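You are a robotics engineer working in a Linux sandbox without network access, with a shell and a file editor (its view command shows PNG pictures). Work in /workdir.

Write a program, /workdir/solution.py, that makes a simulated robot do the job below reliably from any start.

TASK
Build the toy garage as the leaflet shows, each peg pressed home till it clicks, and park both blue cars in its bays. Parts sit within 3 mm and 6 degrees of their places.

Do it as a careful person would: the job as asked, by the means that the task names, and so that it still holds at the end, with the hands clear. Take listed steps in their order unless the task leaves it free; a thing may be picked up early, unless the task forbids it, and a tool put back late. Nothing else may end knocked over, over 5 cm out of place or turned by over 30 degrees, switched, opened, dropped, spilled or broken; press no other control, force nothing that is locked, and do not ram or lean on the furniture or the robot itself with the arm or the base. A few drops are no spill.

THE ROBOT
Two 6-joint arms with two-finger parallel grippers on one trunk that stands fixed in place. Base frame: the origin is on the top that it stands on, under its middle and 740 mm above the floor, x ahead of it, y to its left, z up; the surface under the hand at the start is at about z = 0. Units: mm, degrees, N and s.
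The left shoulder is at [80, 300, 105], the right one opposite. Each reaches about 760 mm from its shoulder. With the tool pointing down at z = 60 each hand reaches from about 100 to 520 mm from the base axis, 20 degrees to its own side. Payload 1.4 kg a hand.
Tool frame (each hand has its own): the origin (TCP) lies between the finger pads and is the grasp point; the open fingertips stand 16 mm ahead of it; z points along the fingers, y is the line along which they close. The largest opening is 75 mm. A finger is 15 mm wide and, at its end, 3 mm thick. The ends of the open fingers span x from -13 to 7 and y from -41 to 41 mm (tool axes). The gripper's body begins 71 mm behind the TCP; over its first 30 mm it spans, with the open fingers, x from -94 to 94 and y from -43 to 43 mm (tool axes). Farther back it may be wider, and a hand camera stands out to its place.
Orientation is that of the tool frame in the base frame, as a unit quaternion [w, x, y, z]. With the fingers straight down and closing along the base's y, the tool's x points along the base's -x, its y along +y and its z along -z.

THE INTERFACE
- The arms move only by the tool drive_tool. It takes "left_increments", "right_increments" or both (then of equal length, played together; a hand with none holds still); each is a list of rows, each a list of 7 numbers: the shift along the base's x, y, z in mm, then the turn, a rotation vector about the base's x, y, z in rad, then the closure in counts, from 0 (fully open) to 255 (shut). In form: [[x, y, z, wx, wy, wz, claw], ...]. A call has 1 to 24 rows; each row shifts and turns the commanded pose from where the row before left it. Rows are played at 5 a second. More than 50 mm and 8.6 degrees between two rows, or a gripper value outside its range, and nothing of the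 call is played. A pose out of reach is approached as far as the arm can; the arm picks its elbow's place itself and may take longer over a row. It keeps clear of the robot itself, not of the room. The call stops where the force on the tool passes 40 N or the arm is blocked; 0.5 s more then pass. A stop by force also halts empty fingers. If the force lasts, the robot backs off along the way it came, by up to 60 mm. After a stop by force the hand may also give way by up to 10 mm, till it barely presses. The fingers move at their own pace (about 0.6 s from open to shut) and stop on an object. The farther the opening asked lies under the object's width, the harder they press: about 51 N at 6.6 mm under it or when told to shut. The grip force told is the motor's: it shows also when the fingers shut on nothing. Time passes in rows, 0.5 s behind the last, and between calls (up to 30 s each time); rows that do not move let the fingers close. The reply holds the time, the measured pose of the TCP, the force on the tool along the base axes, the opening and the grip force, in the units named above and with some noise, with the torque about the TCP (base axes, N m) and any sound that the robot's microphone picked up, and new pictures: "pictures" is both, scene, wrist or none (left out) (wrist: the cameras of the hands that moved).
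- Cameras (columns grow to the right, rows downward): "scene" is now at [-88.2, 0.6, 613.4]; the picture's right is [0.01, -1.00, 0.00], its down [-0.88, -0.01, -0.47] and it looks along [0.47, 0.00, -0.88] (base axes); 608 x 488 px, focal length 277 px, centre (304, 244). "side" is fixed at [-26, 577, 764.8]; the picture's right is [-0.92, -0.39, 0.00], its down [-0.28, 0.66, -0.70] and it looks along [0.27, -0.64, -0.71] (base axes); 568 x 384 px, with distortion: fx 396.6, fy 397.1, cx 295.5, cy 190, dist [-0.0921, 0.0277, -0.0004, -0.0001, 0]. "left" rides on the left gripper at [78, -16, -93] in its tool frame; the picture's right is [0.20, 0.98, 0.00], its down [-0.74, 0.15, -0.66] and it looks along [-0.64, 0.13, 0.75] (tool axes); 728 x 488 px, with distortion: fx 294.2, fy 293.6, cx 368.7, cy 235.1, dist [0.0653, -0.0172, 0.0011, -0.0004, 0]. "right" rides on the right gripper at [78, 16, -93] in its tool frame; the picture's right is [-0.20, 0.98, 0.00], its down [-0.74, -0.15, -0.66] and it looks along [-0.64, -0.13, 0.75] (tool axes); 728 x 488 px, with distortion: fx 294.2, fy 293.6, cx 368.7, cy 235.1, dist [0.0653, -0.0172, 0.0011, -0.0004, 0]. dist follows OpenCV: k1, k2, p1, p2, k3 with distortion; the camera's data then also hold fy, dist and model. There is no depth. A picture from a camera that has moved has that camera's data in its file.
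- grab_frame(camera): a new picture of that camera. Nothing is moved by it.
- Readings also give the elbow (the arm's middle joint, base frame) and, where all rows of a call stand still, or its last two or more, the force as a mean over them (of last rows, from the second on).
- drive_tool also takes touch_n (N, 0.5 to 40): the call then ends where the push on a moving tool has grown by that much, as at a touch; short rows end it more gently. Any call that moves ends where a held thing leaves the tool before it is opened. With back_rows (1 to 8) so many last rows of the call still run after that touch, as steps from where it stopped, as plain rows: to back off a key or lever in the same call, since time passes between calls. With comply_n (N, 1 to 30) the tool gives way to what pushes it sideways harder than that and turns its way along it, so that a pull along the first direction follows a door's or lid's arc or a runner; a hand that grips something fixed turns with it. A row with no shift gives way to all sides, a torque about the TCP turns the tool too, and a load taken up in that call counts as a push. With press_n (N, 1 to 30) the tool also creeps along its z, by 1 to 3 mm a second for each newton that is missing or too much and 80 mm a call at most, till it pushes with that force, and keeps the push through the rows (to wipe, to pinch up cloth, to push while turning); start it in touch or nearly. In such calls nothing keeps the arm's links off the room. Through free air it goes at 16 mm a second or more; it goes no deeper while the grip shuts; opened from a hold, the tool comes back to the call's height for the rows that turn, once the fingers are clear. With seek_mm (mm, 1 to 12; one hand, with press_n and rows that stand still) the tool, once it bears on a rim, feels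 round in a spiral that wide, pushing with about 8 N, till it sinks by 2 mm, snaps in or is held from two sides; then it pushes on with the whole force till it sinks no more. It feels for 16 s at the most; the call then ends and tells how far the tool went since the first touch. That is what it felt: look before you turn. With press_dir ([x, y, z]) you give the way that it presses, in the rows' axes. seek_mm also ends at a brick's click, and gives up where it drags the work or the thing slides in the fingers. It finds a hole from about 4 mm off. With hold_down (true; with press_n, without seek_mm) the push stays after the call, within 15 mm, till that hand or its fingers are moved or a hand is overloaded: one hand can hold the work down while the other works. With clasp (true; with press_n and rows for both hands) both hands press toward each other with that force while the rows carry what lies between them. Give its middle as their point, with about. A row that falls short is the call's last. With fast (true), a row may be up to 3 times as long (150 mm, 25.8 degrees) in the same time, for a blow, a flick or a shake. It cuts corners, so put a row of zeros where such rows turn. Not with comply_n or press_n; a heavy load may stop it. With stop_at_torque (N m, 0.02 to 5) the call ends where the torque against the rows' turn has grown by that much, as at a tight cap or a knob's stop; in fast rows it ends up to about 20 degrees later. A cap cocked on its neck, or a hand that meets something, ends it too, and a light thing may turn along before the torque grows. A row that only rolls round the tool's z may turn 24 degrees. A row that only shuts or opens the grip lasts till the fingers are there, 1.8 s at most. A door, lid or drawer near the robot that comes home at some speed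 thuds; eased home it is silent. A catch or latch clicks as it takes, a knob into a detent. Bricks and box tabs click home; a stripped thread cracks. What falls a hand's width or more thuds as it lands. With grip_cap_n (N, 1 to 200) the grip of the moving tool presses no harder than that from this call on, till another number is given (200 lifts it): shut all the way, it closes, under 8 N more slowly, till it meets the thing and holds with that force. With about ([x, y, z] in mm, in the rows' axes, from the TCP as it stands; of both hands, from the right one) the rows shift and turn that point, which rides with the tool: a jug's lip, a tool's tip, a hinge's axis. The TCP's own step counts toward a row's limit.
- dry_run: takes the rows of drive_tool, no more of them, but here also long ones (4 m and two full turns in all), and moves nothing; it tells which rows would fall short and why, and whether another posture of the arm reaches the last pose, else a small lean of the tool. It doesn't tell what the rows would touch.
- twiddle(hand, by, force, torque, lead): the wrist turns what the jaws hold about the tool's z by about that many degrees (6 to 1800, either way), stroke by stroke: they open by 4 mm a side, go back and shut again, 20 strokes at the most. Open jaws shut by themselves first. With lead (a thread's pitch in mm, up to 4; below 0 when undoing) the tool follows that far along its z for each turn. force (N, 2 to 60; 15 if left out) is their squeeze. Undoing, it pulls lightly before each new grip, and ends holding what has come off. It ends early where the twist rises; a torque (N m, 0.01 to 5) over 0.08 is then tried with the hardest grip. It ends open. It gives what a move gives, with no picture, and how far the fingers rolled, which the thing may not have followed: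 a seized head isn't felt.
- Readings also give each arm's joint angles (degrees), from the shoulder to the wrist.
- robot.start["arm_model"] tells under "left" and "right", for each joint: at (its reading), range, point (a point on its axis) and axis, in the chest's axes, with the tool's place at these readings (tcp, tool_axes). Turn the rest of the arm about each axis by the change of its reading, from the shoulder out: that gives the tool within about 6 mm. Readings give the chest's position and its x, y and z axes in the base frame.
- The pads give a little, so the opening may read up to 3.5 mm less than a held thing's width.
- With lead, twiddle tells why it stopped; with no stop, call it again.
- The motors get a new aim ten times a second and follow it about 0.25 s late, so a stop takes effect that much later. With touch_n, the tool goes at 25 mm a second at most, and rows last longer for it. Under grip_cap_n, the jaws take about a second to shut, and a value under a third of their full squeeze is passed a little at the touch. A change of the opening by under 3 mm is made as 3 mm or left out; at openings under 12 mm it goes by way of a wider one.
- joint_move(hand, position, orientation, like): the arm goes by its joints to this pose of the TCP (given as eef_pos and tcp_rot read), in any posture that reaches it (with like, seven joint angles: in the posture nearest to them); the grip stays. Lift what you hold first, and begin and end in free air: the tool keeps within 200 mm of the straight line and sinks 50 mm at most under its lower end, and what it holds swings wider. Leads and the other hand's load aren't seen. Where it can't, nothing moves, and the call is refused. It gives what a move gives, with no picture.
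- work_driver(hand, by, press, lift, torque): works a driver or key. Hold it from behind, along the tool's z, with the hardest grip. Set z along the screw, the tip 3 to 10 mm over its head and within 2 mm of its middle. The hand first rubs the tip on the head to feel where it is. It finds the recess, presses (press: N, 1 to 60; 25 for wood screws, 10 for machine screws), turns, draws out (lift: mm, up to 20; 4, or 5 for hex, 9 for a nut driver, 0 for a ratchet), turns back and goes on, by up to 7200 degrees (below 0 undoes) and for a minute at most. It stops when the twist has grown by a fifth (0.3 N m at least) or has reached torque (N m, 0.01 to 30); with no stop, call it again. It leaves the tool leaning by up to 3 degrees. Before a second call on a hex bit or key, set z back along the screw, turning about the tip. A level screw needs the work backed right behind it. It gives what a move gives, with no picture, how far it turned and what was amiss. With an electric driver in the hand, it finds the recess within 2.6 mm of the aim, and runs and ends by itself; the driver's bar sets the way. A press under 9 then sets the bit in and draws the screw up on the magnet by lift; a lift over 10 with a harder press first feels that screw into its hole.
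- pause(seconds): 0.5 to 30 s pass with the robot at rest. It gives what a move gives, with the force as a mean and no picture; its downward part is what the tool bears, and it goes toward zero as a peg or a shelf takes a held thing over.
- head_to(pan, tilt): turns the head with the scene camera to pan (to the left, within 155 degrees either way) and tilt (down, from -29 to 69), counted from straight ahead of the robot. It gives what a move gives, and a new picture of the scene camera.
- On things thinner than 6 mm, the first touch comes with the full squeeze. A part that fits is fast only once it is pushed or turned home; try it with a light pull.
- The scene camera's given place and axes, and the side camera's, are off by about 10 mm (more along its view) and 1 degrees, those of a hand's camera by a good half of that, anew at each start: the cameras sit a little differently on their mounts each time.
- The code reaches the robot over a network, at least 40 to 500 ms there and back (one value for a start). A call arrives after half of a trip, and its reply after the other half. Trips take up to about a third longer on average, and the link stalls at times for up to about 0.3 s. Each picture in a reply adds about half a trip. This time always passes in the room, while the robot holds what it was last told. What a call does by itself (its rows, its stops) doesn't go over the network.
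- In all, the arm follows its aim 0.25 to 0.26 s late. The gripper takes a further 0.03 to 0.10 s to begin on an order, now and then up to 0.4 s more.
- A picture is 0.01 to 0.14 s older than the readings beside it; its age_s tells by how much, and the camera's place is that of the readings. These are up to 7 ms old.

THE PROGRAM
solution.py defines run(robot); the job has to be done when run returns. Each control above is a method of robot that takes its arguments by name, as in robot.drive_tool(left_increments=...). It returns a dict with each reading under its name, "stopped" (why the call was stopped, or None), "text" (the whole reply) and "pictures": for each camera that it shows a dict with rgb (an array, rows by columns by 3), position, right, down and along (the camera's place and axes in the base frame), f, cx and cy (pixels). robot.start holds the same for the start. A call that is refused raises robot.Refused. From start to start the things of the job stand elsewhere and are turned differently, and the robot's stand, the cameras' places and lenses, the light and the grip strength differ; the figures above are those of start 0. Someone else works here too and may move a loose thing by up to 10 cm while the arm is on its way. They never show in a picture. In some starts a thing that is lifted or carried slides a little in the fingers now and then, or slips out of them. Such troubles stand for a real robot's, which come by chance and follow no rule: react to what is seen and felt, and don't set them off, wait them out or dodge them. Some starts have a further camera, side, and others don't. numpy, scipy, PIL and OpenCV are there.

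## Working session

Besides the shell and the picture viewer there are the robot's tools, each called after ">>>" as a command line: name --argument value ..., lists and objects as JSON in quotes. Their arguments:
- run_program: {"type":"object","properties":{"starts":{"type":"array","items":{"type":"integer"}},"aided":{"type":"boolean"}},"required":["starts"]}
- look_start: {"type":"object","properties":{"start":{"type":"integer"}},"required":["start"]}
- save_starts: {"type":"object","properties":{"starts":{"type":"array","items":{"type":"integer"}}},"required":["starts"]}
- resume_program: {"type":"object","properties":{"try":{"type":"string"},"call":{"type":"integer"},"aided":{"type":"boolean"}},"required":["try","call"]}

Start 0 reads:
clock: 0.0
left_eef_pos: [396.9, 294.3, 117.4]
left_tcp_rot: [-0.003, -0.002, 1.0, -0.006]
left_ft_force: [-0.1, 0.3, -0.7]
left_wrist_torque: [0.03, -0.01, 0.01]
left_gripper_width: 75.0
left_grip_force: 0.0
left_joint angles: [0.5, 24.6, 0.0, 76.3, 79.3, 89.3, 0.7]
left_elbow: [189.9, 299.0, 344.8]
right_eef_pos: [398.5, -293.9, 125.1]
right_tcp_rot: [-0.004, 0.003, 1.0, 0.006]
right_ft_force: [0.8, 0.7, -0.3]
right_wrist_torque: [0.02, 0.0, 0.0]
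right_gripper_width: 75.0
right_grip_force: 0.1
right_joint angles: [0.6, 25.2, 0.0, 73.7, 81.4, 89.3, 0.9]
right_elbow: [193.1, -299.0, 344.0]
chest position: [-0.0, 0.0, 104.9]
chest axes: [[1.0, 0.0, 0.0], [0.0, 1.0, 0.0], [0.0, 0.0, 1.0]]
head pan, tilt: [0.5, 61.7]
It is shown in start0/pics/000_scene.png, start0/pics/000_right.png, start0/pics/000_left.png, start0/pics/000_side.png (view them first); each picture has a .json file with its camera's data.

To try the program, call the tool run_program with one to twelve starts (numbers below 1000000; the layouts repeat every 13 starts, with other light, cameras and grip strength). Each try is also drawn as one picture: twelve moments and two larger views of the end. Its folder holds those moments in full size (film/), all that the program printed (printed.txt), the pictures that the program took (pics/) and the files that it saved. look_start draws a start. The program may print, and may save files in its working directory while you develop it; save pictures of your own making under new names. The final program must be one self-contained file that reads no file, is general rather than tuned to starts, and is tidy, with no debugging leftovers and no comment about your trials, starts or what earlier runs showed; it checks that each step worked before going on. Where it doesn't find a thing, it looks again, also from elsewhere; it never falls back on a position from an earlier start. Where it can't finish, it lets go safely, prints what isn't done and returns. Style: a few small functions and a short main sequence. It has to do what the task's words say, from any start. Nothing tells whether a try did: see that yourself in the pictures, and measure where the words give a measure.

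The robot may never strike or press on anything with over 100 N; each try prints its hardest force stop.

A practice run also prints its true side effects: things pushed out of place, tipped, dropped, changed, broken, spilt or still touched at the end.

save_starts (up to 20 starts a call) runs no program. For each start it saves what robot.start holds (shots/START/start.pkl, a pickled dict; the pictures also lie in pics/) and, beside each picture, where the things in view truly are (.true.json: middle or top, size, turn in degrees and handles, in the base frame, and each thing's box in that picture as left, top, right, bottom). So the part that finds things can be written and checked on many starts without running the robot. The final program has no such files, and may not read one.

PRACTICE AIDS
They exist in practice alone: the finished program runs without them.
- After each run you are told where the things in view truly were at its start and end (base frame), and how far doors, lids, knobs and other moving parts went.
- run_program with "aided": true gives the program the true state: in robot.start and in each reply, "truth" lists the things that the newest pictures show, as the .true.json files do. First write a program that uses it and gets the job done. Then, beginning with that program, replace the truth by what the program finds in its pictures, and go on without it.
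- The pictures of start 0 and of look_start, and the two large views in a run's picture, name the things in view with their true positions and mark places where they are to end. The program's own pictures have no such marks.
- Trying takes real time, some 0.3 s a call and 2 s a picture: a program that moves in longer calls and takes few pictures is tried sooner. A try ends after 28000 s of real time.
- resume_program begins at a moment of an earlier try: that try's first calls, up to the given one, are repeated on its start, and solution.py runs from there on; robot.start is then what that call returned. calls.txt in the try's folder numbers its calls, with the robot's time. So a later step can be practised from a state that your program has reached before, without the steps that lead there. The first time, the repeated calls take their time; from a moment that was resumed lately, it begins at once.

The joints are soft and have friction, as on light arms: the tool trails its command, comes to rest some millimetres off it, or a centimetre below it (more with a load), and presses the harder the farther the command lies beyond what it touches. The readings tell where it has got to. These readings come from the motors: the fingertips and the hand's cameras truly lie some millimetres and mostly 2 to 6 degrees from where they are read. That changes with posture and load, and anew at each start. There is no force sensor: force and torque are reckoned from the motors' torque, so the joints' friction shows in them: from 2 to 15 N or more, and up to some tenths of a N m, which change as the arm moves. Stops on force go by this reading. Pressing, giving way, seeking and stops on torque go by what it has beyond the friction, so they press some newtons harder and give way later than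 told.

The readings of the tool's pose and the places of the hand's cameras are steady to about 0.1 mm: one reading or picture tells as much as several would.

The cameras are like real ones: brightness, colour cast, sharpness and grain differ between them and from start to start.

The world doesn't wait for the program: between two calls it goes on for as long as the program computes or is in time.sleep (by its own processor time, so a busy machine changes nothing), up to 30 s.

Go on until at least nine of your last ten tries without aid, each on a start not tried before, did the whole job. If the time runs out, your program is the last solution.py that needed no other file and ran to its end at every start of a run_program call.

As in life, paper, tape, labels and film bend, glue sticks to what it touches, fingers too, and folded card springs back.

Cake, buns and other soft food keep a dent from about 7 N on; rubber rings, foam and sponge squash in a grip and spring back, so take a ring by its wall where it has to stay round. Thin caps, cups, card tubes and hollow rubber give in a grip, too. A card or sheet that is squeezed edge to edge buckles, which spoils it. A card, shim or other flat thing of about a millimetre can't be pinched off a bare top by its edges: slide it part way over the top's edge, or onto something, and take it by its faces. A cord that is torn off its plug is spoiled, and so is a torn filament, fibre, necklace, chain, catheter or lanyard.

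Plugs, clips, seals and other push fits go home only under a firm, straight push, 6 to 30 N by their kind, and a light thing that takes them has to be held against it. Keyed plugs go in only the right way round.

```bash
cd /workdir; ls -laR . | head -50; cat start0/pics/*.json | head -150; nproc; free -g; python3 -V; pip list 2>/dev/null
```

```text
.:
total 16
drwxr-xr-x  4 agent agent 4096 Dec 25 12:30 .
drwxr-xr-x 22 root  root  4096 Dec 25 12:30 ..
drwxr-xr-x  2 agent agent 4096 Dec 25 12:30 pics
drwxr-xr-x  3 agent agent 4096 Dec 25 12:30 start0

./pics:
total 8
drwxr-xr-x 2 agent agent 4096 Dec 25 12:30 .
drwxr-xr-x 4 agent agent 4096 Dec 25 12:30 ..

./start0:
total 12
drwxr-xr-x 3 agent agent 4096 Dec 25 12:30 .
drwxr-xr-x 4 agent agent 4096 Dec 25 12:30 ..
drwxr-xr-x 2 agent agent 4096 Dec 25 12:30 pics

./start0/pics:
total 1604
drwxr-xr-x 2 agent agent   4096 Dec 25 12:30 .
drwxr-xr-x 3 agent agent   4096 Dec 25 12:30 ..
-rw-r--r-- 1 agent agent    274 Jan  1  1970 000_left.json
-rw-r--r-- 1 agent agent 474878 Jan  1  1970 000_left.png
-rw-r--r-- 1 agent agent    275 Jan  1  1970 000_right.json
-rw-r--r-- 1 agent agent 411008 Jan  1  1970 000_right.png
-rw-r--r-- 1 agent agent    190 Jan  1  1970 000_scene.json
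-rw-r--r-- 1 agent agent 407495 Jan  1  1970 000_scene.png
-rw-r--r-- 1 agent agent    276 Jan  1  1970 000_side.json
-rw-r--r-- 1 agent agent 315895 Jan  1  1970 000_side.png
{"position": [320.1, 279.8, 211.3], "right": [-0.2069, 0.9783, -0.0096], "down": [0.7406, 0.163, 0.6519], "along": [0.6392, 0.1278, -0.7583], "f": 294.2, "cx": 368.7, "cy": 235.1, "fy": 293.6, "dist": [0.0653, -0.0172, 0.0011, -0.0004, 0], "model": "radial", "age_s": 0.051}{"position": [321.7, -278.1, 220.4], "right": [0.2069, 0.9783, 0.0116], "down": [0.742, -0.1647, 0.6498], "along": [0.6375, -0.1258, -0.7601], "f": 294.2, "cx": 368.7, "cy": 235.1, "fy": 293.6, "dist": [0.0653, -0.0172, 0.0011, -0.0004, 0], "model": "radial", "age_s": 0.046}{"position": [-88.2, 0.6, 613.4], "right": [0.0092, -1.0, 0.0], "down": [-0.8801, -0.0081, -0.4746], "along": [0.4746, 0.0044, -0.8802], "f": 277.3, "cx": 304.0, "cy": 244.0, "age_s": 0.051}{"position": [-26.0, 577.0, 764.8], "right": [-0.9199, -0.3922, 0.0], "down": [-0.2798, 0.6563, -0.7007], "along": [0.2748, -0.6446, -0.7135], "f": 396.6, "cx": 295.5, "cy": 190.0, "fy": 397.1, "dist": [-0.0921, 0.0277, -0.0004, -0.0001, 0], "model": "radial", "age_s": 0.039}2
               total        used        free      shared  buff/cache   available
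Mem:               3           0           3           0           0           3
Swap:              0           0           0
Python 3.13.15
```

View /workdir/start0/pics/000_scene.png

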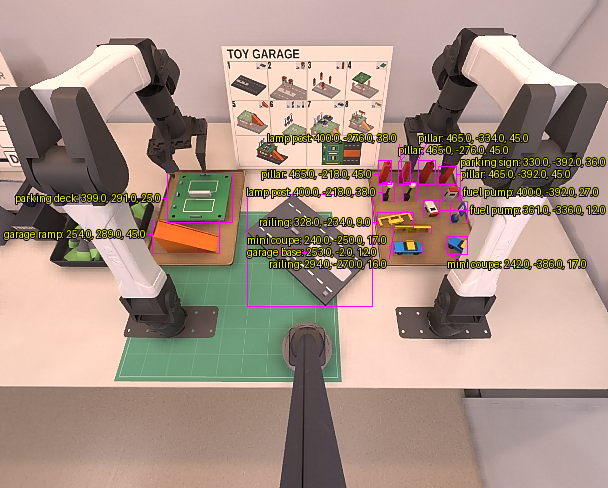

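View /workdir/start0/pics/000_right.png

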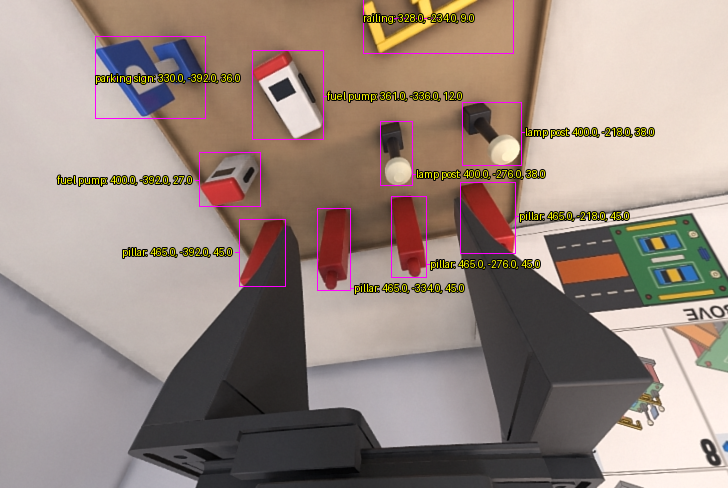

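View /workdir/start0/pics/000_left.png

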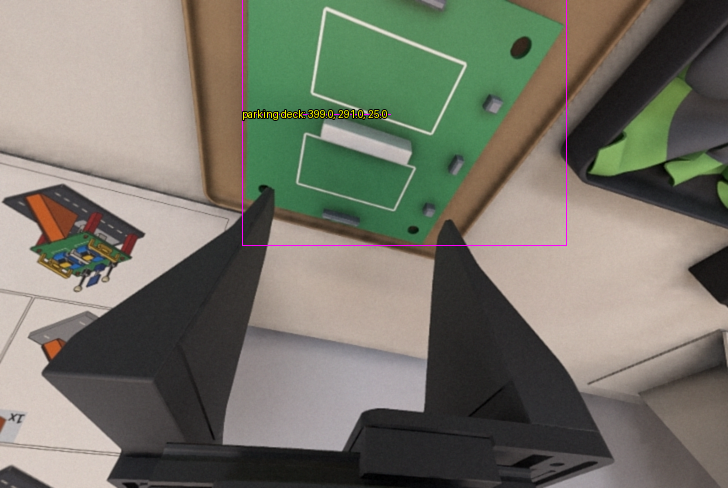

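View /workdir/start0/pics/000_side.png

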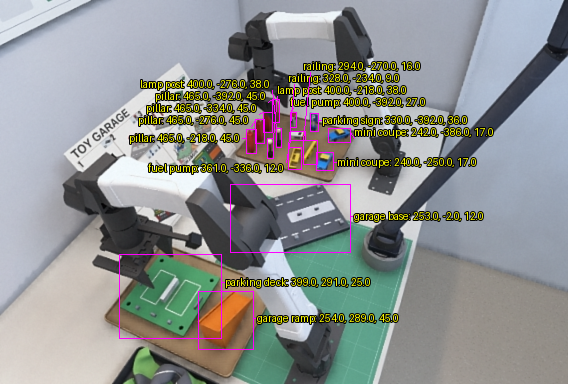

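>>> save_starts --starts '[0,1,2,3,4,5,6,7,8,9,10,11,12]'

```text
shots/0: start.pkl, pics/000_scene.true.json, pics/000_right.true.json, pics/000_left.true.json, pics/000_side.true.json
shots/1: start.pkl, pics/000_scene.true.json, pics/000_right.true.json, pics/000_left.true.json, pics/000_side.true.json
shots/2: start.pkl, pics/000_scene.true.json, pics/000_right.true.json, pics/000_left.true.json, pics/000_side.true.json
shots/3: start.pkl, pics/000_scene.true.json, pics/000_right.true.json, pics/000_left.true.json, pics/000_side.true.json
shots/4: start.pkl, pics/000_scene.true.json, pics/000_right.true.json, pics/000_left.true.json, pics/000_side.true.json
shots/5: start.pkl, pics/000_scene.true.json, pics/000_right.true.json, pics/000_left.true.json, pics/000_side.true.json
shots/6: start.pkl, pics/000_scene.true.json, pics/000_right.true.json, pics/000_left.true.json, pics/000_side.true.json
shots/7: start.pkl, pics/000_scene.true.json, pics/000_right.true.json, pics/000_left.true.json, pics/000_side.true.json
shots/8: start.pkl, pics/000_scene.true.json, pics/000_right.true.json, pics/000_left.true.json, pics/000_side.true.json
shots/9: start.pkl, pics/000_scene.true.json, pics/000_right.true.json, pics/000_left.true.json, pics/000_side.true.json
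shots/10: start.pkl, pics/000_scene.true.json, pics/000_right.true.json, pics/000_left.true.json, pics/000_side.true.json
shots/11: start.pkl, pics/000_scene.true.json, pics/000_right.true.json, pics/000_left.true.json, pics/000_side.true.json
shots/12: start.pkl, pics/000_scene.true.json, pics/000_right.true.json, pics/000_left.true.json, pics/000_side.true.json
```

```bash
cd /workdir; ls shots/0 shots/0/pics; cat shots/0/pics/000_scene.true.json; echo; python3 -c "
import pickle
d=pickle.load(open('shots/0/start.pkl','rb'))
for k,v in d.items():
    if k=='pictures':
        for c,p in v.items(): print(c,{a:(b if a!='rgb' else b.shape) for a,b in p.items()})
    else: print(k,':',v)
"; python3 -c "import numpy,scipy,cv2,PIL;print(numpy.__version__,scipy.__version__,cv2.__version__,PIL.__version__)"; python3 -c "import matplotlib"; python3 -c "import sklearn"; python3 -c "import torch"; which gcc g++ cc
```

```text
shots/0:
pics
start.pkl

shots/0/pics:
000_left.json
000_left.png
000_left.true.json
000_right.json
000_right.png
000_right.true.json
000_scene.json
000_scene.png
000_scene.true.json
000_side.json
000_side.png
000_side.true.json
{"time_s": 0.0, "things": [{"name": "garage base", "centre": [253.0, -2.0, 12.0], "size": [280.0, 170.0, 24.0], "yaw": 46.0, "tilt": 0, "foot_top_z": [0.0, 24.0], "box": [247, 194, 372, 306]}, {"name": "parking deck", "centre": [399.0, 291.0, 25.0], "size": [150.0, 164.0, 22.0], "yaw": -90.0, "tilt": 0, "foot_top_z": [14.0, 36.0], "box": [167, 173, 232, 222]}, {"name": "mini coupe", "centre": [240.0, -250.0, 17.0], "size": [66.0, 32.0, 26.0], "yaw": -90.0, "tilt": 0, "foot_top_z": [4.0, 30.0], "box": [393, 241, 422, 255]}, {"name": "mini coupe", "centre": [242.0, -386.0, 17.0], "size": [66.0, 32.0, 26.0], "yaw": -132.0, "tilt": 0,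 "foot_top_z": [4.0, 30.0], "box": [447, 236, 467, 254]}, {"name": "fuel pump", "centre": [361.0, -336.0, 12.0], "size": [27.0, 16.0, 45.0], "yaw": -78.0, "tilt": 89, "foot_top_z": [4.0, 20.0], "box": [423, 200, 439, 217]}, {"name": "fuel pump", "centre": [400.0, -392.0, 27.0], "size": [27.0, 16.0, 45.0], "yaw": -90.0, "tilt": 0, "foot_top_z": [4.0, 49.0], "box": [443, 187, 459, 201]}, {"name": "pillar", "centre": [465.0, -218.0, 45.0], "size": [18.0, 18.0, 82.0], "yaw": -90.0, "tilt": 0, "foot_top_z": [4.0, 86.0], "box": [378, 160, 391, 184]}, {"name": "pillar", "centre": [465.0, -276.0, 45.0], "size": [18.0, 18.0, 82.0], "yaw": -90.0, "tilt": 0, "foot_top_z": [4.0, 86.0], "box": [398, 161, 410, 184]}, {"name": "pillar", "centre": [465.0, -334.0, 45.0], "size": [18.0, 18.0, 82.0], "yaw": -90.0, "tilt": 0, "foot_top_z": [4.0, 86.0], "box": [418, 160, 435, 184]}, {"name": "pillar", "centre": [465.0, -392.0, 45.0], "size": [18.0, 18.0, 82.0], "yaw": -90.0, "tilt": 0, "foot_top_z": [4.0, 86.0], "box": [438, 166, 456, 184]}, {"name": "garage ramp", "centre": [254.0, 289.0, 45.0], "size": [121.0, 48.0, 82.0], "yaw": -90.0, "tilt": 0, "foot_top_z": [4.0, 86.0], "box": [152, 219, 219, 253]}, {"name": "lamp post", "centre": [400.0, -218.0, 38.0], "size": [15.0, 15.0, 67.0], "yaw": -90.0, "tilt": 0, "foot_top_z": [4.0, 71.0], "box": [382, 182, 394, 201]}, {"name": "lamp post", "centre": [400.0, -276.0, 38.0], "size": [15.0, 15.0, 67.0], "yaw": -90.0, "tilt": 0, "foot_top_z": [4.0, 71.0], "box": [403, 182, 416, 201]}, {"name": "parking sign", "centre": [330.0, -392.0, 36.0], "size": [13.0, 28.0, 63.0], "yaw": -90.0, "tilt": 0, "foot_top_z": [4.0, 67.0], "box": [450, 201, 467, 223]}, {"name": "railing", "centre": [328.0, -234.0, 9.0], "size": [90.0, 9.0, 24.0], "yaw": 103.0, "tilt":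 90, "foot_top_z": [4.0, 13.0], "box": [377, 212, 413, 227]}, {"name": "railing", "centre": [294.0, -270.0, 16.0], "size": [90.0, 9.0, 24.0], "yaw": -90.0, "tilt": 0, "foot_top_z": [4.0, 28.0], "box": [393, 225, 431, 233]}]}
stopped : None
text : clock: 0.0
left_eef_pos: [396.9, 294.3, 117.4]
left_tcp_rot: [-0.003, -0.002, 1.0, -0.006]
left_ft_force: [-0.1, 0.3, -0.7]
left_wrist_torque: [0.03, -0.01, 0.01]
left_gripper_width: 75.0
left_grip_force: 0.0
left_joint angles: [0.5, 24.6, 0.0, 76.3, 79.3, 89.3, 0.7]
left_elbow: [189.9, 299.0, 344.8]
right_eef_pos: [398.5, -293.9, 125.1]
right_tcp_rot: [-0.004, 0.003, 1.0, 0.006]
right_ft_force: [0.8, 0.7, -0.3]
right_wrist_torque: [0.02, 0.0, 0.0]
right_gripper_width: 75.0
right_grip_force: 0.1
right_joint angles: [0.6, 25.2, 0.0, 73.7, 81.4, 89.3, 0.9]
right_elbow: [193.1, -299.0, 344.0]
chest position: [-0.0, 0.0, 104.9]
chest axes: [[1.0, 0.0, 0.0], [0.0, 1.0, 0.0], [0.0, 0.0, 1.0]]
head pan, tilt: [0.5, 61.7]
clock : 0.0
left_eef_pos : [396.9, 294.3, 117.4]
left_tcp_rot : [-0.003, -0.002, 1.0, -0.006]
left_ft_force : [-0.1, 0.3, -0.7]
left_wrist_torque : [0.03, -0.01, 0.01]
left_gripper_width : 75.0
left_grip_force : 0.0
left_joint angles : [0.5, 24.6, 0.0, 76.3, 79.3, 89.3, 0.7]
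left_elbow : [189.9, 299.0, 344.8]
right_eef_pos : [398.5, -293.9, 125.1]
right_tcp_rot : [-0.004, 0.003, 1.0, 0.006]
right_ft_force : [0.8, 0.7, -0.3]
right_wrist_torque : [0.02, 0.0, 0.0]
right_gripper_width : 75.0
right_grip_force : 0.1
right_joint angles : [0.6, 25.2, 0.0, 73.7, 81.4, 89.3, 0.9]
right_elbow : [193.1, -299.0, 344.0]
chest position : [-0.0, 0.0, 104.9]
chest axes : [[1.0, 0.0, 0.0], [0.0, 1.0, 0.0], [0.0, 0.0, 1.0]]
head pan, tilt : [0.5, 61.7]
scene {'position': array([-8.820e+01,  6.000e-01,  6.134e+02]), 'right': array([ 0.0092, -1.    ,  0.    ]), 'down': array([-0.8801, -0.0081, -0.4746]), 'along': array([ 0.4746,  0.0044, -0.8802]), 'f': 277.3, 'cx': 304.0, 'cy': 244.0, 'age_s': 0.051, 'rgb': (488, 608, 3)}
right {'position': array([ 321.7, -278.1,  220.4]), 'right': array([0.2069, 0.9783, 0.0116]), 'down': array([ 0.742 , -0.1647,  0.6498]), 'along': array([ 0.6375, -0.1258, -0.7601]), 'f': 294.2, 'cx': 368.7, 'cy': 235.1, 'fy': 293.6, 'dist': array([ 0.0653, -0.0172,  0.0011, -0.0004,  0.    ]), 'model': 'radial', 'age_s': 0.046, 'rgb': (488, 728, 3)}
left {'position': array([320.1, 279.8, 211.3]), 'right': array([-0.2069,  0.9783, -0.0096]), 'down': array([0.7406, 0.163 , 0.6519]), 'along': array([ 0.6392,  0.1278, -0.7583]), 'f': 294.2, 'cx': 368.7, 'cy': 235.1, 'fy': 293.6, 'dist': array([ 0.0653, -0.0172,  0.0011, -0.0004,  0.    ]), 'model': 'radial', 'age_s': 0.051, 'rgb': (488, 728, 3)}
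side {'position': array([-26. , 577. , 764.8]), 'right': array([-0.9199, -0.3922,  0.    ]), 'down': array([-0.2798,  0.6563, -0.7007]), 'along': array([ 0.2748, -0.6446, -0.7135]), 'f': 396.6, 'cx': 295.5, 'cy': 190.0, 'fy': 397.1, 'dist': array([-0.0921,  0.0277, -0.0004, -0.0001,  0.    ]), 'model': 'radial', 'age_s': 0.039, 'rgb': (384, 568, 3)}
arm_model : {'left': {'at': [0.55, 24.64, 0.0, 76.29, 79.32, 89.34, 0.72], 'range': [[-148.0, 173.0], [-88.0, 118.0], [0.0, 0.0], [2.0, 175.0], [-88.0, 88.0], [2.0, 178.0], [-118.0, 118.0]], 'point': [[60.0, 300.0, -40.9], [80.0, 299.8, 0.0], [80.0, 299.8, 0.0], [190.1, 298.7, 240.0], [442.0, 296.3, 252.5], [481.2, 296.0, 178.3], [441.5, 295.9, 143.2]], 'axis': [[0.0, 0.0, -1.0], [0.0096, 1.0, 0.0], [0.0, 0.0, 0.0], [0.0096, 1.0, 0.0], [0.0096, 1.0, 0.0], [0.9999, -0.0096, -0.0044], [0.0045, 0.0115, 0.9999]], 'slides': [False, False, False, False, False, False, False], 'tcp': [396.9, 294.3, 12.4], 'tool_axes': [[-1.0, -0.0031, 0.0046], [-0.0031, 0.9999, -0.0115], [-0.0045, -0.0115, -0.9999]]}, 'right': {'at': [0.59, 25.24, 0.0, 73.68, 81.42, 89.29, 0.88], 'range': [[-148.0, 173.0], [-88.0, 118.0], [0.0, 0.0], [2.0, 175.0], [-88.0, 88.0], [2.0, 178.0], [-118.0, 118.0]], 'point': [[60.0, -300.0, -40.9], [80.0, -299.8, 0.0], [80.0, -299.8, 0.0], [192.6, -298.6, 238.8], [443.9, -296.0, 260.1], [482.9, -295.6, 185.9], [443.2, -295.6, 150.8]], 'axis': [[0.0, 0.0, 1.0], [-0.0103, 0.9999, 0.0], [0.0, 0.0, 0.0], [-0.0103, 0.9999, 0.0], [-0.0103, 0.9999, 0.0], [-0.9999, -0.0103, 0.006], [-0.0061, 0.0124, -0.9999]], 'slides': [False, False, False, False, False, False, False], 'tcp': [398.4, -293.8, 20.1], 'tool_axes': [[-1.0, 0.005, 0.0062], [0.0051, 0.9999, 0.0123], [-0.0061, 0.0124, -0.9999]]}}
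2.3.5 1.16.1 4.12.0 12.3.0Traceback (most recent call last):
  File "<string>", line 1, in <module>
    import matplotlib
ModuleNotFoundError: No module named 'matplotlib'
Traceback (most recent call last):
  File "<string>", line 1, in <module>
    import sklearn
ModuleNotFoundError: No module named 'sklearn'
Traceback (most recent call last):
  File "<string>", line 1, in <module>
    import torch
ModuleNotFoundError: No module named 'torch'
which: no gcc in (/usr/local/sbin:/usr/local/bin:/usr/sbin:/usr/bin:/sbin:/bin)
which: no g++ in (/usr/local/sbin:/usr/local/bin:/usr/sbin:/usr/bin:/sbin:/bin)
which: no cc in (/usr/local/sbin:/usr/local/bin:/usr/sbin:/usr/bin:/sbin:/bin)
```

```bash
cd /workdir; mkdir -p tmp; cat > tmp/a.py <<'E'
import pickle, json, numpy as np, cv2
ims=[]
for s in range(13):
    d=pickle.load(open(f'shots/{s}/start.pkl','rb'))
    im=d['pictures']['scene']['rgb'][:,:,::-1].copy()
    print(s, list(d['pictures']), {k:(v['rgb'].shape, round(v['f'])) for k,v in d['pictures'].items()}, d['pictures']['scene']['position'], d['head pan, tilt'], d['left_eef_pos'], d['right_eef_pos'])
    cv2.putText(im,str(s),(10,30),0,1,(0,0,255),2)
    ims.append(cv2.resize(im,(608,488)))
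    t=json.load(open(f'shots/{s}/pics/000_scene.true.json'))
    for x in t['things']: print('   ',x['name'],x['centre'],x['size'],x['yaw'],x['tilt'])
for k in range(0,13,4):
    g=ims[k:k+4]
    while len(g)<4: g.append(ims[0]*0)
    cv2.imwrite(f'tmp/m{k}.png',np.vstack([np.hstack(g[:2]),np.hstack(g[2:])]))
E
python3 tmp/a.py
```

```text
0 ['scene', 'right', 'left', 'side'] {'scene': ((488, 608, 3), 277), 'right': ((488, 728, 3), 294), 'left': ((488, 728, 3), 294), 'side': ((384, 568, 3), 397)} [-8.820e+01  6.000e-01  6.134e+02] [0.5, 61.7] [396.9, 294.3, 117.4] [398.5, -293.9, 125.1]
    garage base [253.0, -2.0, 12.0] [280.0, 170.0, 24.0] 46.0 0
    parking deck [399.0, 291.0, 25.0] [150.0, 164.0, 22.0] -90.0 0
    mini coupe [240.0, -250.0, 17.0] [66.0, 32.0, 26.0] -90.0 0
    mini coupe [242.0, -386.0, 17.0] [66.0, 32.0, 26.0] -132.0 0
    fuel pump [361.0, -336.0, 12.0] [27.0, 16.0, 45.0] -78.0 89
    fuel pump [400.0, -392.0, 27.0] [27.0, 16.0, 45.0] -90.0 0
    pillar [465.0, -218.0, 45.0] [18.0, 18.0, 82.0] -90.0 0
    pillar [465.0, -276.0, 45.0] [18.0, 18.0, 82.0] -90.0 0
    pillar [465.0, -334.0, 45.0] [18.0, 18.0, 82.0] -90.0 0
    pillar [465.0, -392.0, 45.0] [18.0, 18.0, 82.0] -90.0 0
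    garage ramp [254.0, 289.0, 45.0] [121.0, 48.0, 82.0] -90.0 0
    lamp post [400.0, -218.0, 38.0] [15.0, 15.0, 67.0] -90.0 0
    lamp post [400.0, -276.0, 38.0] [15.0, 15.0, 67.0] -90.0 0
    parking sign [330.0, -392.0, 36.0] [13.0, 28.0, 63.0] -90.0 0
    railing [328.0, -234.0, 9.0] [90.0, 9.0, 24.0] 103.0 90
    railing [294.0, -270.0, 16.0] [90.0, 9.0, 24.0] -90.0 0
1 ['scene', 'right', 'left', 'side'] {'scene': ((488, 608, 3), 290), 'right': ((488, 728, 3), 294), 'left': ((488, 728, 3), 294), 'side': ((384, 568, 3), 390)} [-89.5  20.3 614.7] [16.1, 60.6] [397.7, 293.9, 117.2] [397.3, -294.7, 125.2]
    garage base [321.0, 208.0, 12.0] [280.0, 170.0, 24.0] -162.0 0
    parking deck [386.0, 450.0, 25.0] [150.0, 164.0, 22.0] -177.0 0
    mini coupe [240.0, -50.0, 17.0] [66.0, 32.0, 26.0] -90.0 0
    mini coupe [142.0, -171.0, 13.0] [66.0, 32.0, 26.0] 89.0 0
    fuel pump [389.0, -128.0, 12.0] [27.0, 16.0, 45.0] 115.0 89
    fuel pump [380.0, 33.0, 11.0] [27.0, 16.0, 45.0] -90.0 89
    pillar [465.0, -18.0, 45.0] [18.0, 18.0, 82.0] -90.0 0
    pillar [465.0, -76.0, 45.0] [18.0, 18.0, 82.0] -90.0 0
    pillar [465.0, -134.0, 45.0] [18.0, 18.0, 82.0] -90.0 0
    pillar [465.0, -192.0, 45.0] [18.0, 18.0, 82.0] -90.0 0
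    garage ramp [255.0, 489.0, 45.0] [121.0, 48.0, 82.0] -90.0 0
    lamp post [400.0, -18.0, 38.0] [15.0, 15.0, 67.0] -90.0 0
    lamp post [400.0, -76.0, 38.0] [15.0, 15.0, 67.0] -90.0 0
    parking sign [330.0, -192.0, 36.0] [13.0, 28.0, 63.0] -90.0 0
    railing [325.0, -41.0, 9.0] [90.0, 9.0, 24.0] 12.0 90
    railing [251.0, -164.0, 9.0] [90.0, 9.0, 24.0] 155.0 90
2 ['scene', 'right', 'left', 'side'] {'scene': ((488, 608, 3), 264), 'right': ((488, 728, 3), 294), 'left': ((488, 728, 3), 294), 'side': ((384, 568, 3), 412)} [-93.3  27.5 613.6] [22.4, 61.5] [398.2, 294.7, 118.7] [398.2, -293.8, 124.9]
    garage base [393.0, 190.0, 12.0] [280.0, 170.0, 24.0] -98.0 0
    parking deck [400.0, 490.0, 25.0] [150.0, 164.0, 22.0] -90.0 0
    mini coupe [240.0, -50.0, 17.0] [66.0, 32.0, 26.0] -90.0 0
    mini coupe [263.0, -195.0, 17.0] [66.0, 32.0, 26.0] -32.0 0
    fuel pump [385.0, -121.0, 12.0] [27.0, 16.0, 45.0] -178.0 89
    fuel pump [412.0, -214.0, 13.0] [27.0, 16.0, 45.0] 94.0 89
    pillar [465.0, -18.0, 45.0] [18.0, 18.0, 82.0] -90.0 0
    pillar [465.0, -76.0, 45.0] [18.0, 18.0, 82.0] -90.0 0
    pillar [465.0, -134.0, 45.0] [18.0, 18.0, 82.0] -90.0 0
    pillar [465.0, -192.0, 45.0] [18.0, 18.0, 82.0] -90.0 0
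    garage ramp [252.0, 516.0, 28.0] [121.0, 48.0, 82.0] -77.0 90
    lamp post [400.0, -18.0, 38.0] [15.0, 15.0, 67.0] -90.0 0
    lamp post [400.0, -76.0, 38.0] [15.0, 15.0, 67.0] -90.0 0
    parking sign [330.0, -192.0, 36.0] [13.0, 28.0, 63.0] -90.0 0
    railing [202.0, 40.0, 5.0] [90.0, 9.0, 24.0] -1.0 90
    railing [220.0, -126.0, 9.0] [90.0, 9.0, 24.0] 100.0 90
3 ['scene', 'right', 'left', 'side'] {'scene': ((488, 608, 3), 249), 'right': ((488, 728, 3), 294), 'left': ((488, 728, 3), 294), 'side': ((384, 568, 3), 484)} [-93.6  21.9 611.6] [18.2, 63.0] [397.4, 293.8, 117.1] [398.0, -295.2, 124.8]
    garage base [322.0, 212.0, 12.0] [280.0, 170.0, 24.0] -16.0 0
    parking deck [378.0, 489.0, 25.0] [150.0, 164.0, 22.0] -90.0 0
    mini coupe [221.0, -19.0, 17.0] [66.0, 32.0, 26.0] -102.0 0
    mini coupe [240.0, -155.0, 17.0] [66.0, 32.0, 26.0] -90.0 0
    fuel pump [391.0, -142.0, 12.0] [27.0, 16.0, 45.0] -166.0 89
    fuel pump [400.0, -192.0, 27.0] [27.0, 16.0, 45.0] -90.0 0
    pillar [465.0, -18.0, 45.0] [18.0, 18.0, 82.0] -90.0 0
    pillar [465.0, -76.0, 45.0] [18.0, 18.0, 82.0] -90.0 0
    pillar [465.0, -134.0, 45.0] [18.0, 18.0, 82.0] -90.0 0
    pillar [465.0, -192.0, 45.0] [18.0, 18.0, 82.0] -90.0 0
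    garage ramp [233.0, 489.0, 45.0] [121.0, 48.0, 82.0] -90.0 0
    lamp post [400.0, -18.0, 38.0] [15.0, 15.0, 67.0] -90.0 0
    lamp post [400.0, -76.0, 38.0] [15.0, 15.0, 67.0] -90.0 0
    parking sign [330.0, -192.0, 36.0] [13.0, 28.0, 63.0] -90.0 0
    railing [330.0, -12.0, 9.0] [90.0, 9.0, 24.0] 162.0 90
    railing [295.0, -129.0, 9.0] [90.0, 9.0, 24.0] 93.0 90
4 ['scene', 'right', 'left', 'side'] {'scene': ((488, 608, 3), 302), 'right': ((488, 728, 3), 294), 'left': ((488, 728, 3), 294), 'side': ((384, 568, 3), 484)} [-87.1  23.3 617.7] [17.8, 58.3] [398.0, 294.0, 117.3] [397.5, -293.9, 125.4]
    garage base [302.0, 201.0, 12.0] [280.0, 170.0, 24.0] -90.0 0
    parking deck [379.0, 479.0, 25.0] [150.0, 164.0, 22.0] -90.0 0
    mini coupe [240.0, -50.0, 17.0] [66.0, 32.0, 26.0] -90.0 0
    mini coupe [287.0, -126.0, 17.0] [66.0, 32.0, 26.0] -93.0 0
    fuel pump [363.0, -5.0, 12.0] [27.0, 16.0, 45.0] 68.0 89
    fuel pump [369.0, -116.0, 12.0] [27.0, 16.0, 45.0] 88.0 89
    pillar [465.0, -18.0, 45.0] [18.0, 18.0, 82.0] -90.0 0
    pillar [465.0, -76.0, 45.0] [18.0, 18.0, 82.0] -90.0 0
    pillar [465.0, -134.0, 45.0] [18.0, 18.0, 82.0] -90.0 0
    pillar [465.0, -192.0, 45.0] [18.0, 18.0, 82.0] -90.0 0
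    garage ramp [234.0, 479.0, 45.0] [121.0, 48.0, 82.0] -90.0 0
    lamp post [400.0, -18.0, 38.0] [15.0, 15.0, 67.0] -90.0 0
    lamp post [400.0, -76.0, 38.0] [15.0, 15.0, 67.0] -90.0 0
    parking sign [330.0, -192.0, 36.0] [13.0, 28.0, 63.0] -90.0 0
    railing [335.0, -96.0, 9.0] [90.0, 9.0, 24.0] 85.0 90
    railing [66.0, -144.0, 5.0] [90.0, 9.0, 24.0] 70.0 90
5 ['scene', 'right', 'left', 'side'] {'scene': ((488, 608, 3), 271), 'right': ((488, 728, 3), 294), 'left': ((488, 728, 3), 294), 'side': ((384, 568, 3), 475)} [-90.2  22.3 614.6] [17.7, 60.7] [397.7, 293.6, 113.6] [398.2, -294.1, 124.9]
    garage base [311.0, 198.0, 12.0] [280.0, 170.0, 24.0] -176.0 0
    parking deck [384.0, 490.0, 25.0] [150.0, 164.0, 22.0] 83.0 0
    mini coupe [240.0, -50.0, 17.0] [66.0, 32.0, 26.0] -90.0 0
    mini coupe [246.0, -187.0, 17.0] [66.0, 32.0, 26.0] 11.0 0
    fuel pump [277.0, 41.0, 8.0] [27.0, 16.0, 45.0] -106.0 89
    fuel pump [315.0, -155.0, 12.0] [27.0, 16.0, 45.0] -86.0 89
    pillar [465.0, -18.0, 45.0] [18.0, 18.0, 82.0] -90.0 0
    pillar [465.0, -76.0, 45.0] [18.0, 18.0, 82.0] -90.0 0
    pillar [465.0, -134.0, 45.0] [18.0, 18.0, 82.0] -90.0 0
    pillar [465.0, -192.0, 45.0] [18.0, 18.0, 82.0] -90.0 0
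    garage ramp [228.0, 510.0, 45.0] [121.0, 48.0, 82.0] -85.0 0
    lamp post [400.0, -18.0, 38.0] [15.0, 15.0, 67.0] -90.0 0
    lamp post [400.0, -76.0, 38.0] [15.0, 15.0, 67.0] -90.0 0
    parking sign [330.0, -192.0, 36.0] [13.0, 28.0, 63.0] -90.0 0
    railing [342.0, -70.0, 16.0] [90.0, 9.0, 24.0] -90.0 0
    railing [294.0, -70.0, 16.0] [90.0, 9.0, 24.0] -90.0 0
6 ['scene', 'right', 'left', 'side'] {'scene': ((488, 608, 3), 271), 'right': ((488, 728, 3), 294), 'left': ((488, 728, 3), 294), 'side': ((384, 568, 3), 407)} [-104.1   28.7  606.1] [27.2, 67.8] [397.4, 293.6, 113.8] [398.2, -294.3, 124.7]
    garage base [297.0, 262.0, 12.0] [280.0, 170.0, 24.0] -95.0 0
    parking deck [354.0, 547.0, 25.0] [150.0, 164.0, 22.0] -7.0 0
    mini coupe [190.0, 0.0, 17.0] [66.0, 32.0, 26.0] -90.0 0
    mini coupe [0.0, -114.0, 13.0] [66.0, 32.0, 26.0] 8.0 0
    fuel pump [266.0, 52.0, 12.0] [27.0, 16.0, 45.0] -81.0 89
    fuel pump [350.0, -142.0, 27.0] [27.0, 16.0, 45.0] -90.0 0
    pillar [415.0, 32.0, 45.0] [18.0, 18.0, 82.0] -90.0 0
    pillar [415.0, -26.0, 45.0] [18.0, 18.0, 82.0] -90.0 0
    pillar [415.0, -84.0, 45.0] [18.0, 18.0, 82.0] -90.0 0
    pillar [415.0, -142.0, 45.0] [18.0, 18.0, 82.0] -90.0 0
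    garage ramp [198.0, 586.0, 28.0] [121.0, 48.0, 82.0] -87.0 90
    lamp post [350.0, 32.0, 38.0] [15.0, 15.0, 67.0] -90.0 0
    lamp post [350.0, -26.0, 38.0] [15.0, 15.0, 67.0] -90.0 0
    parking sign [280.0, -142.0, 36.0] [13.0, 28.0, 63.0] -90.0 0
    railing [367.0, 101.0, 5.0] [90.0, 9.0, 24.0] 14.0 90
    railing [202.0, -107.0, 9.0] [90.0, 9.0, 24.0] 114.0 90
7 ['scene', 'right', 'left', 'side'] {'scene': ((488, 608, 3), 261), 'right': ((488, 728, 3), 294), 'left': ((488, 728, 3), 294), 'side': ((384, 568, 3), 484)} [-96.8  19.5 608.6] [17.2, 65.6] [397.3, 294.7, 117.1] [398.4, -294.6, 125.0]
    garage base [241.0, 129.0, 12.0] [280.0, 170.0, 24.0] -177.0 0
    parking deck [383.0, 416.0, 25.0] [150.0, 164.0, 22.0] -83.0 0
    mini coupe [240.0, -100.0, 17.0] [66.0, 32.0, 26.0] -90.0 0
    mini coupe [174.0, -176.0, 13.0] [66.0, 32.0, 26.0] -86.0 0
    fuel pump [380.0, -167.0, 12.0] [27.0, 16.0, 45.0] 173.0 89
    fuel pump [372.0, -245.0, 12.0] [27.0, 16.0, 45.0] 180.0 89
    pillar [465.0, -68.0, 45.0] [18.0, 18.0, 82.0] -90.0 0
    pillar [465.0, -126.0, 45.0] [18.0, 18.0, 82.0] -90.0 0
    pillar [465.0, -184.0, 45.0] [18.0, 18.0, 82.0] -90.0 0
    pillar [465.0, -242.0, 45.0] [18.0, 18.0, 82.0] -90.0 0
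    garage ramp [239.0, 396.0, 45.0] [121.0, 48.0, 82.0] -83.0 0
    lamp post [400.0, -68.0, 38.0] [15.0, 15.0, 67.0] -90.0 0
    lamp post [400.0, -126.0, 38.0] [15.0, 15.0, 67.0] -90.0 0
    parking sign [330.0, -242.0, 36.0] [13.0, 28.0, 63.0] -90.0 0
    railing [348.0, -209.0, 9.0] [90.0, 9.0, 24.0] -2.0 90
    railing [294.0, -120.0, 16.0] [90.0, 9.0, 24.0] -90.0 0
8 ['scene', 'right', 'left', 'side'] {'scene': ((488, 608, 3), 286), 'right': ((488, 728, 3), 294), 'left': ((488, 728, 3), 294), 'side': ((384, 568, 3), 380)} [-88.4  20.5 615.7] [16.0, 59.8] [398.0, 294.3, 108.1] [398.3, -294.6, 125.1]
    garage base [297.0, 231.0, 12.0] [280.0, 170.0, 24.0] 161.0 0
    parking deck [400.0, 490.0, 25.0] [150.0, 164.0, 22.0] -90.0 0
    mini coupe [240.0, -50.0, 17.0] [66.0, 32.0, 26.0] -90.0 0
    mini coupe [240.0, -155.0, 17.0] [66.0, 32.0, 26.0] -90.0 0
    fuel pump [334.0, -131.0, 12.0] [27.0, 16.0, 45.0] 97.0 89
    fuel pump [424.0, 52.0, 8.0] [27.0, 16.0, 45.0] -132.0 89
    pillar [465.0, -18.0, 45.0] [18.0, 18.0, 82.0] -90.0 0
    pillar [465.0, -76.0, 45.0] [18.0, 18.0, 82.0] -90.0 0
    pillar [465.0, -134.0, 45.0] [18.0, 18.0, 82.0] -90.0 0
    pillar [465.0, -192.0, 45.0] [18.0, 18.0, 82.0] -90.0 0
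    garage ramp [260.0, 473.0, 28.0] [121.0, 48.0, 82.0] 74.0 90
    lamp post [400.0, -18.0, 38.0] [15.0, 15.0, 67.0] -90.0 0
    lamp post [400.0, -76.0, 38.0] [15.0, 15.0, 67.0] -90.0 0
    parking sign [330.0, -192.0, 36.0] [13.0, 28.0, 63.0] -90.0 0
    railing [199.0, 54.0, 5.0] [90.0, 9.0, 24.0] -1.0 90
    railing [142.0, -156.0, 5.0] [90.0, 9.0, 24.0] 138.0 90
9 ['scene', 'right', 'left', 'side'] {'scene': ((488, 608, 3), 250), 'right': ((488, 728, 3), 294), 'left': ((488, 728, 3), 294), 'side': ((384, 568, 3), 407)} [-84.8 -22.9 619.9] [-17.0, 56.7] [397.3, 294.4, 117.0] [158.4, -538.1, 124.9]
    garage base [220.0, -85.0, 12.0] [280.0, 170.0, 24.0] -166.0 0
    parking deck [372.0, 169.0, 25.0] [150.0, 164.0, 22.0] -93.0 0
    mini coupe [234.0, -312.0, 17.0] [66.0, 32.0, 26.0] -151.0 0
    mini coupe [240.0, -455.0, 17.0] [66.0, 32.0, 26.0] -90.0 0
    fuel pump [400.0, -434.0, 27.0] [27.0, 16.0, 45.0] -90.0 0
    fuel pump [383.0, -481.0, 12.0] [27.0, 16.0, 45.0] 35.0 89
    pillar [465.0, -318.0, 45.0] [18.0, 18.0, 82.0] -90.0 0
    pillar [465.0, -376.0, 45.0] [18.0, 18.0, 82.0] -90.0 0
    pillar [465.0, -434.0, 45.0] [18.0, 18.0, 82.0] -90.0 0
    pillar [465.0, -492.0, 45.0] [18.0, 18.0, 82.0] -90.0 0
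    garage ramp [227.0, 176.0, 45.0] [121.0, 48.0, 82.0] -93.0 0
    lamp post [400.0, -318.0, 38.0] [15.0, 15.0, 67.0] -90.0 0
    lamp post [400.0, -376.0, 38.0] [15.0, 15.0, 67.0] -90.0 0
    parking sign [330.0, -492.0, 36.0] [13.0, 28.0, 63.0] -90.0 0
    railing [320.0, -429.0, 9.0] [90.0, 9.0, 24.0] -123.0 90
    railing [126.0, -441.0, 5.0] [90.0, 9.0, 24.0] 49.0 90
10 ['scene', 'right', 'left', 'side'] {'scene': ((488, 608, 3), 314), 'right': ((488, 728, 3), 294), 'left': ((488, 728, 3), 294), 'side': ((384, 568, 3), 390)} [-92.3  24.  613.3] [19.6, 61.7] [397.8, 294.2, 117.0] [398.1, -294.6, 124.9]
    garage base [333.0, 193.0, 12.0] [280.0, 170.0, 24.0] 86.0 0
    parking deck [380.0, 491.0, 25.0] [150.0, 164.0, 22.0] -172.0 0
    mini coupe [233.0, -36.0, 17.0] [66.0, 32.0, 26.0] -136.0 0
    mini coupe [68.0, -142.0, 13.0] [66.0, 32.0, 26.0] 126.0 0
    fuel pump [376.0, -143.0, 12.0] [27.0, 16.0, 45.0] 85.0 89
    fuel pump [414.0, -168.0, 12.0] [27.0, 16.0, 45.0] -63.0 89
    pillar [465.0, -18.0, 45.0] [18.0, 18.0, 82.0] -90.0 0
    pillar [465.0, -76.0, 45.0] [18.0, 18.0, 82.0] -90.0 0
    pillar [465.0, -134.0, 45.0] [18.0, 18.0, 82.0] -90.0 0
    pillar [465.0, -192.0, 45.0] [18.0, 18.0, 82.0] -90.0 0
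    garage ramp [255.0, 489.0, 45.0] [121.0, 48.0, 82.0] -90.0 0
    lamp post [400.0, -18.0, 38.0] [15.0, 15.0, 67.0] -90.0 0
    lamp post [400.0, -76.0, 38.0] [15.0, 15.0, 67.0] -90.0 0
    parking sign [330.0, -192.0, 36.0] [13.0, 28.0, 63.0] -90.0 0
    railing [346.0, -15.0, 9.0] [90.0, 9.0, 24.0] 157.0 90
    railing [278.0, -121.0, 9.0] [90.0, 9.0, 24.0] 143.0 90
11 ['scene', 'right', 'left', 'side'] {'scene': ((488, 608, 3), 259), 'right': ((488, 728, 3), 294), 'left': ((488, 728, 3), 294), 'side': ((384, 568, 3), 394)} [-83.3 -43.1 631.3] [-29.4, 48.9] [397.9, 293.5, 117.1] [158.6, -538.5, 124.9]
    garage base [265.0, -189.0, 12.0] [280.0, 170.0, 24.0] 82.0 0
    parking deck [400.0, 90.0, 25.0] [150.0, 164.0, 22.0] -90.0 0
    mini coupe [240.0, -450.0, 17.0] [66.0, 32.0, 26.0] -90.0 0
    mini coupe [46.0, -577.0, 13.0] [66.0, 32.0, 26.0] -137.0 0
    fuel pump [260.0, -362.0, 8.0] [27.0, 16.0, 45.0] 91.0 89
    fuel pump [362.0, -535.0, 12.0] [27.0, 16.0, 45.0] 145.0 89
    pillar [465.0, -418.0, 45.0] [18.0, 18.0, 82.0] -90.0 0
    pillar [465.0, -476.0, 45.0] [18.0, 18.0, 82.0] -90.0 0
    pillar [465.0, -534.0, 45.0] [18.0, 18.0, 82.0] -90.0 0
    pillar [465.0, -592.0, 45.0] [18.0, 18.0, 82.0] -90.0 0
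    garage ramp [243.0, 96.0, 28.0] [121.0, 48.0, 82.0] -89.0 90
    lamp post [400.0, -418.0, 38.0] [15.0, 15.0, 67.0] -90.0 0
    lamp post [400.0, -476.0, 38.0] [15.0, 15.0, 67.0] -90.0 0
    parking sign [330.0, -592.0, 36.0] [13.0, 28.0, 63.0] -90.0 0
    railing [360.0, -440.0, 9.0] [90.0, 9.0, 24.0] 100.0 90
    railing [127.0, -459.0, 5.0] [90.0, 9.0, 24.0] -47.0 90
12 ['scene', 'right', 'left', 'side'] {'scene': ((488, 608, 3), 250), 'right': ((488, 728, 3), 294), 'left': ((488, 728, 3), 294), 'side': ((384, 568, 3), 446)} [-91.  -30.5 616.6] [-23.8, 59.1] [396.9, 294.7, 116.9] [157.8, -537.9, 124.8]
    garage base [308.0, -191.0, 12.0] [280.0, 170.0, 24.0] -149.0 0
    parking deck [400.0, 90.0, 25.0] [150.0, 164.0, 22.0] -90.0 0
    mini coupe [240.0, -450.0, 17.0] [66.0, 32.0, 26.0] -90.0 0
    mini coupe [70.0, -558.0, 13.0] [66.0, 32.0, 26.0] 90.0 0
    fuel pump [414.0, -522.0, 12.0] [27.0, 16.0, 45.0] 8.0 89
    fuel pump [351.0, -556.0, 12.0] [27.0, 16.0, 45.0] 98.0 89
    pillar [465.0, -418.0, 45.0] [18.0, 18.0, 82.0] -90.0 0
    pillar [465.0, -476.0, 45.0] [18.0, 18.0, 82.0] -90.0 0
    pillar [465.0, -534.0, 45.0] [18.0, 18.0, 82.0] -90.0 0
    pillar [465.0, -592.0, 45.0] [18.0, 18.0, 82.0] -90.0 0
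    garage ramp [255.0, 89.0, 45.0] [121.0, 48.0, 82.0] -90.0 0
    lamp post [400.0, -418.0, 38.0] [15.0, 15.0, 67.0] -90.0 0
    lamp post [400.0, -476.0, 38.0] [15.0, 15.0, 67.0] -90.0 0
    parking sign [330.0, -592.0, 36.0] [13.0, 28.0, 63.0] -90.0 0
    railing [342.0, -470.0, 16.0] [90.0, 9.0, 24.0] -90.0 0
    railing [227.0, -518.0, 9.0] [90.0, 9.0, 24.0] -70.0 90
```

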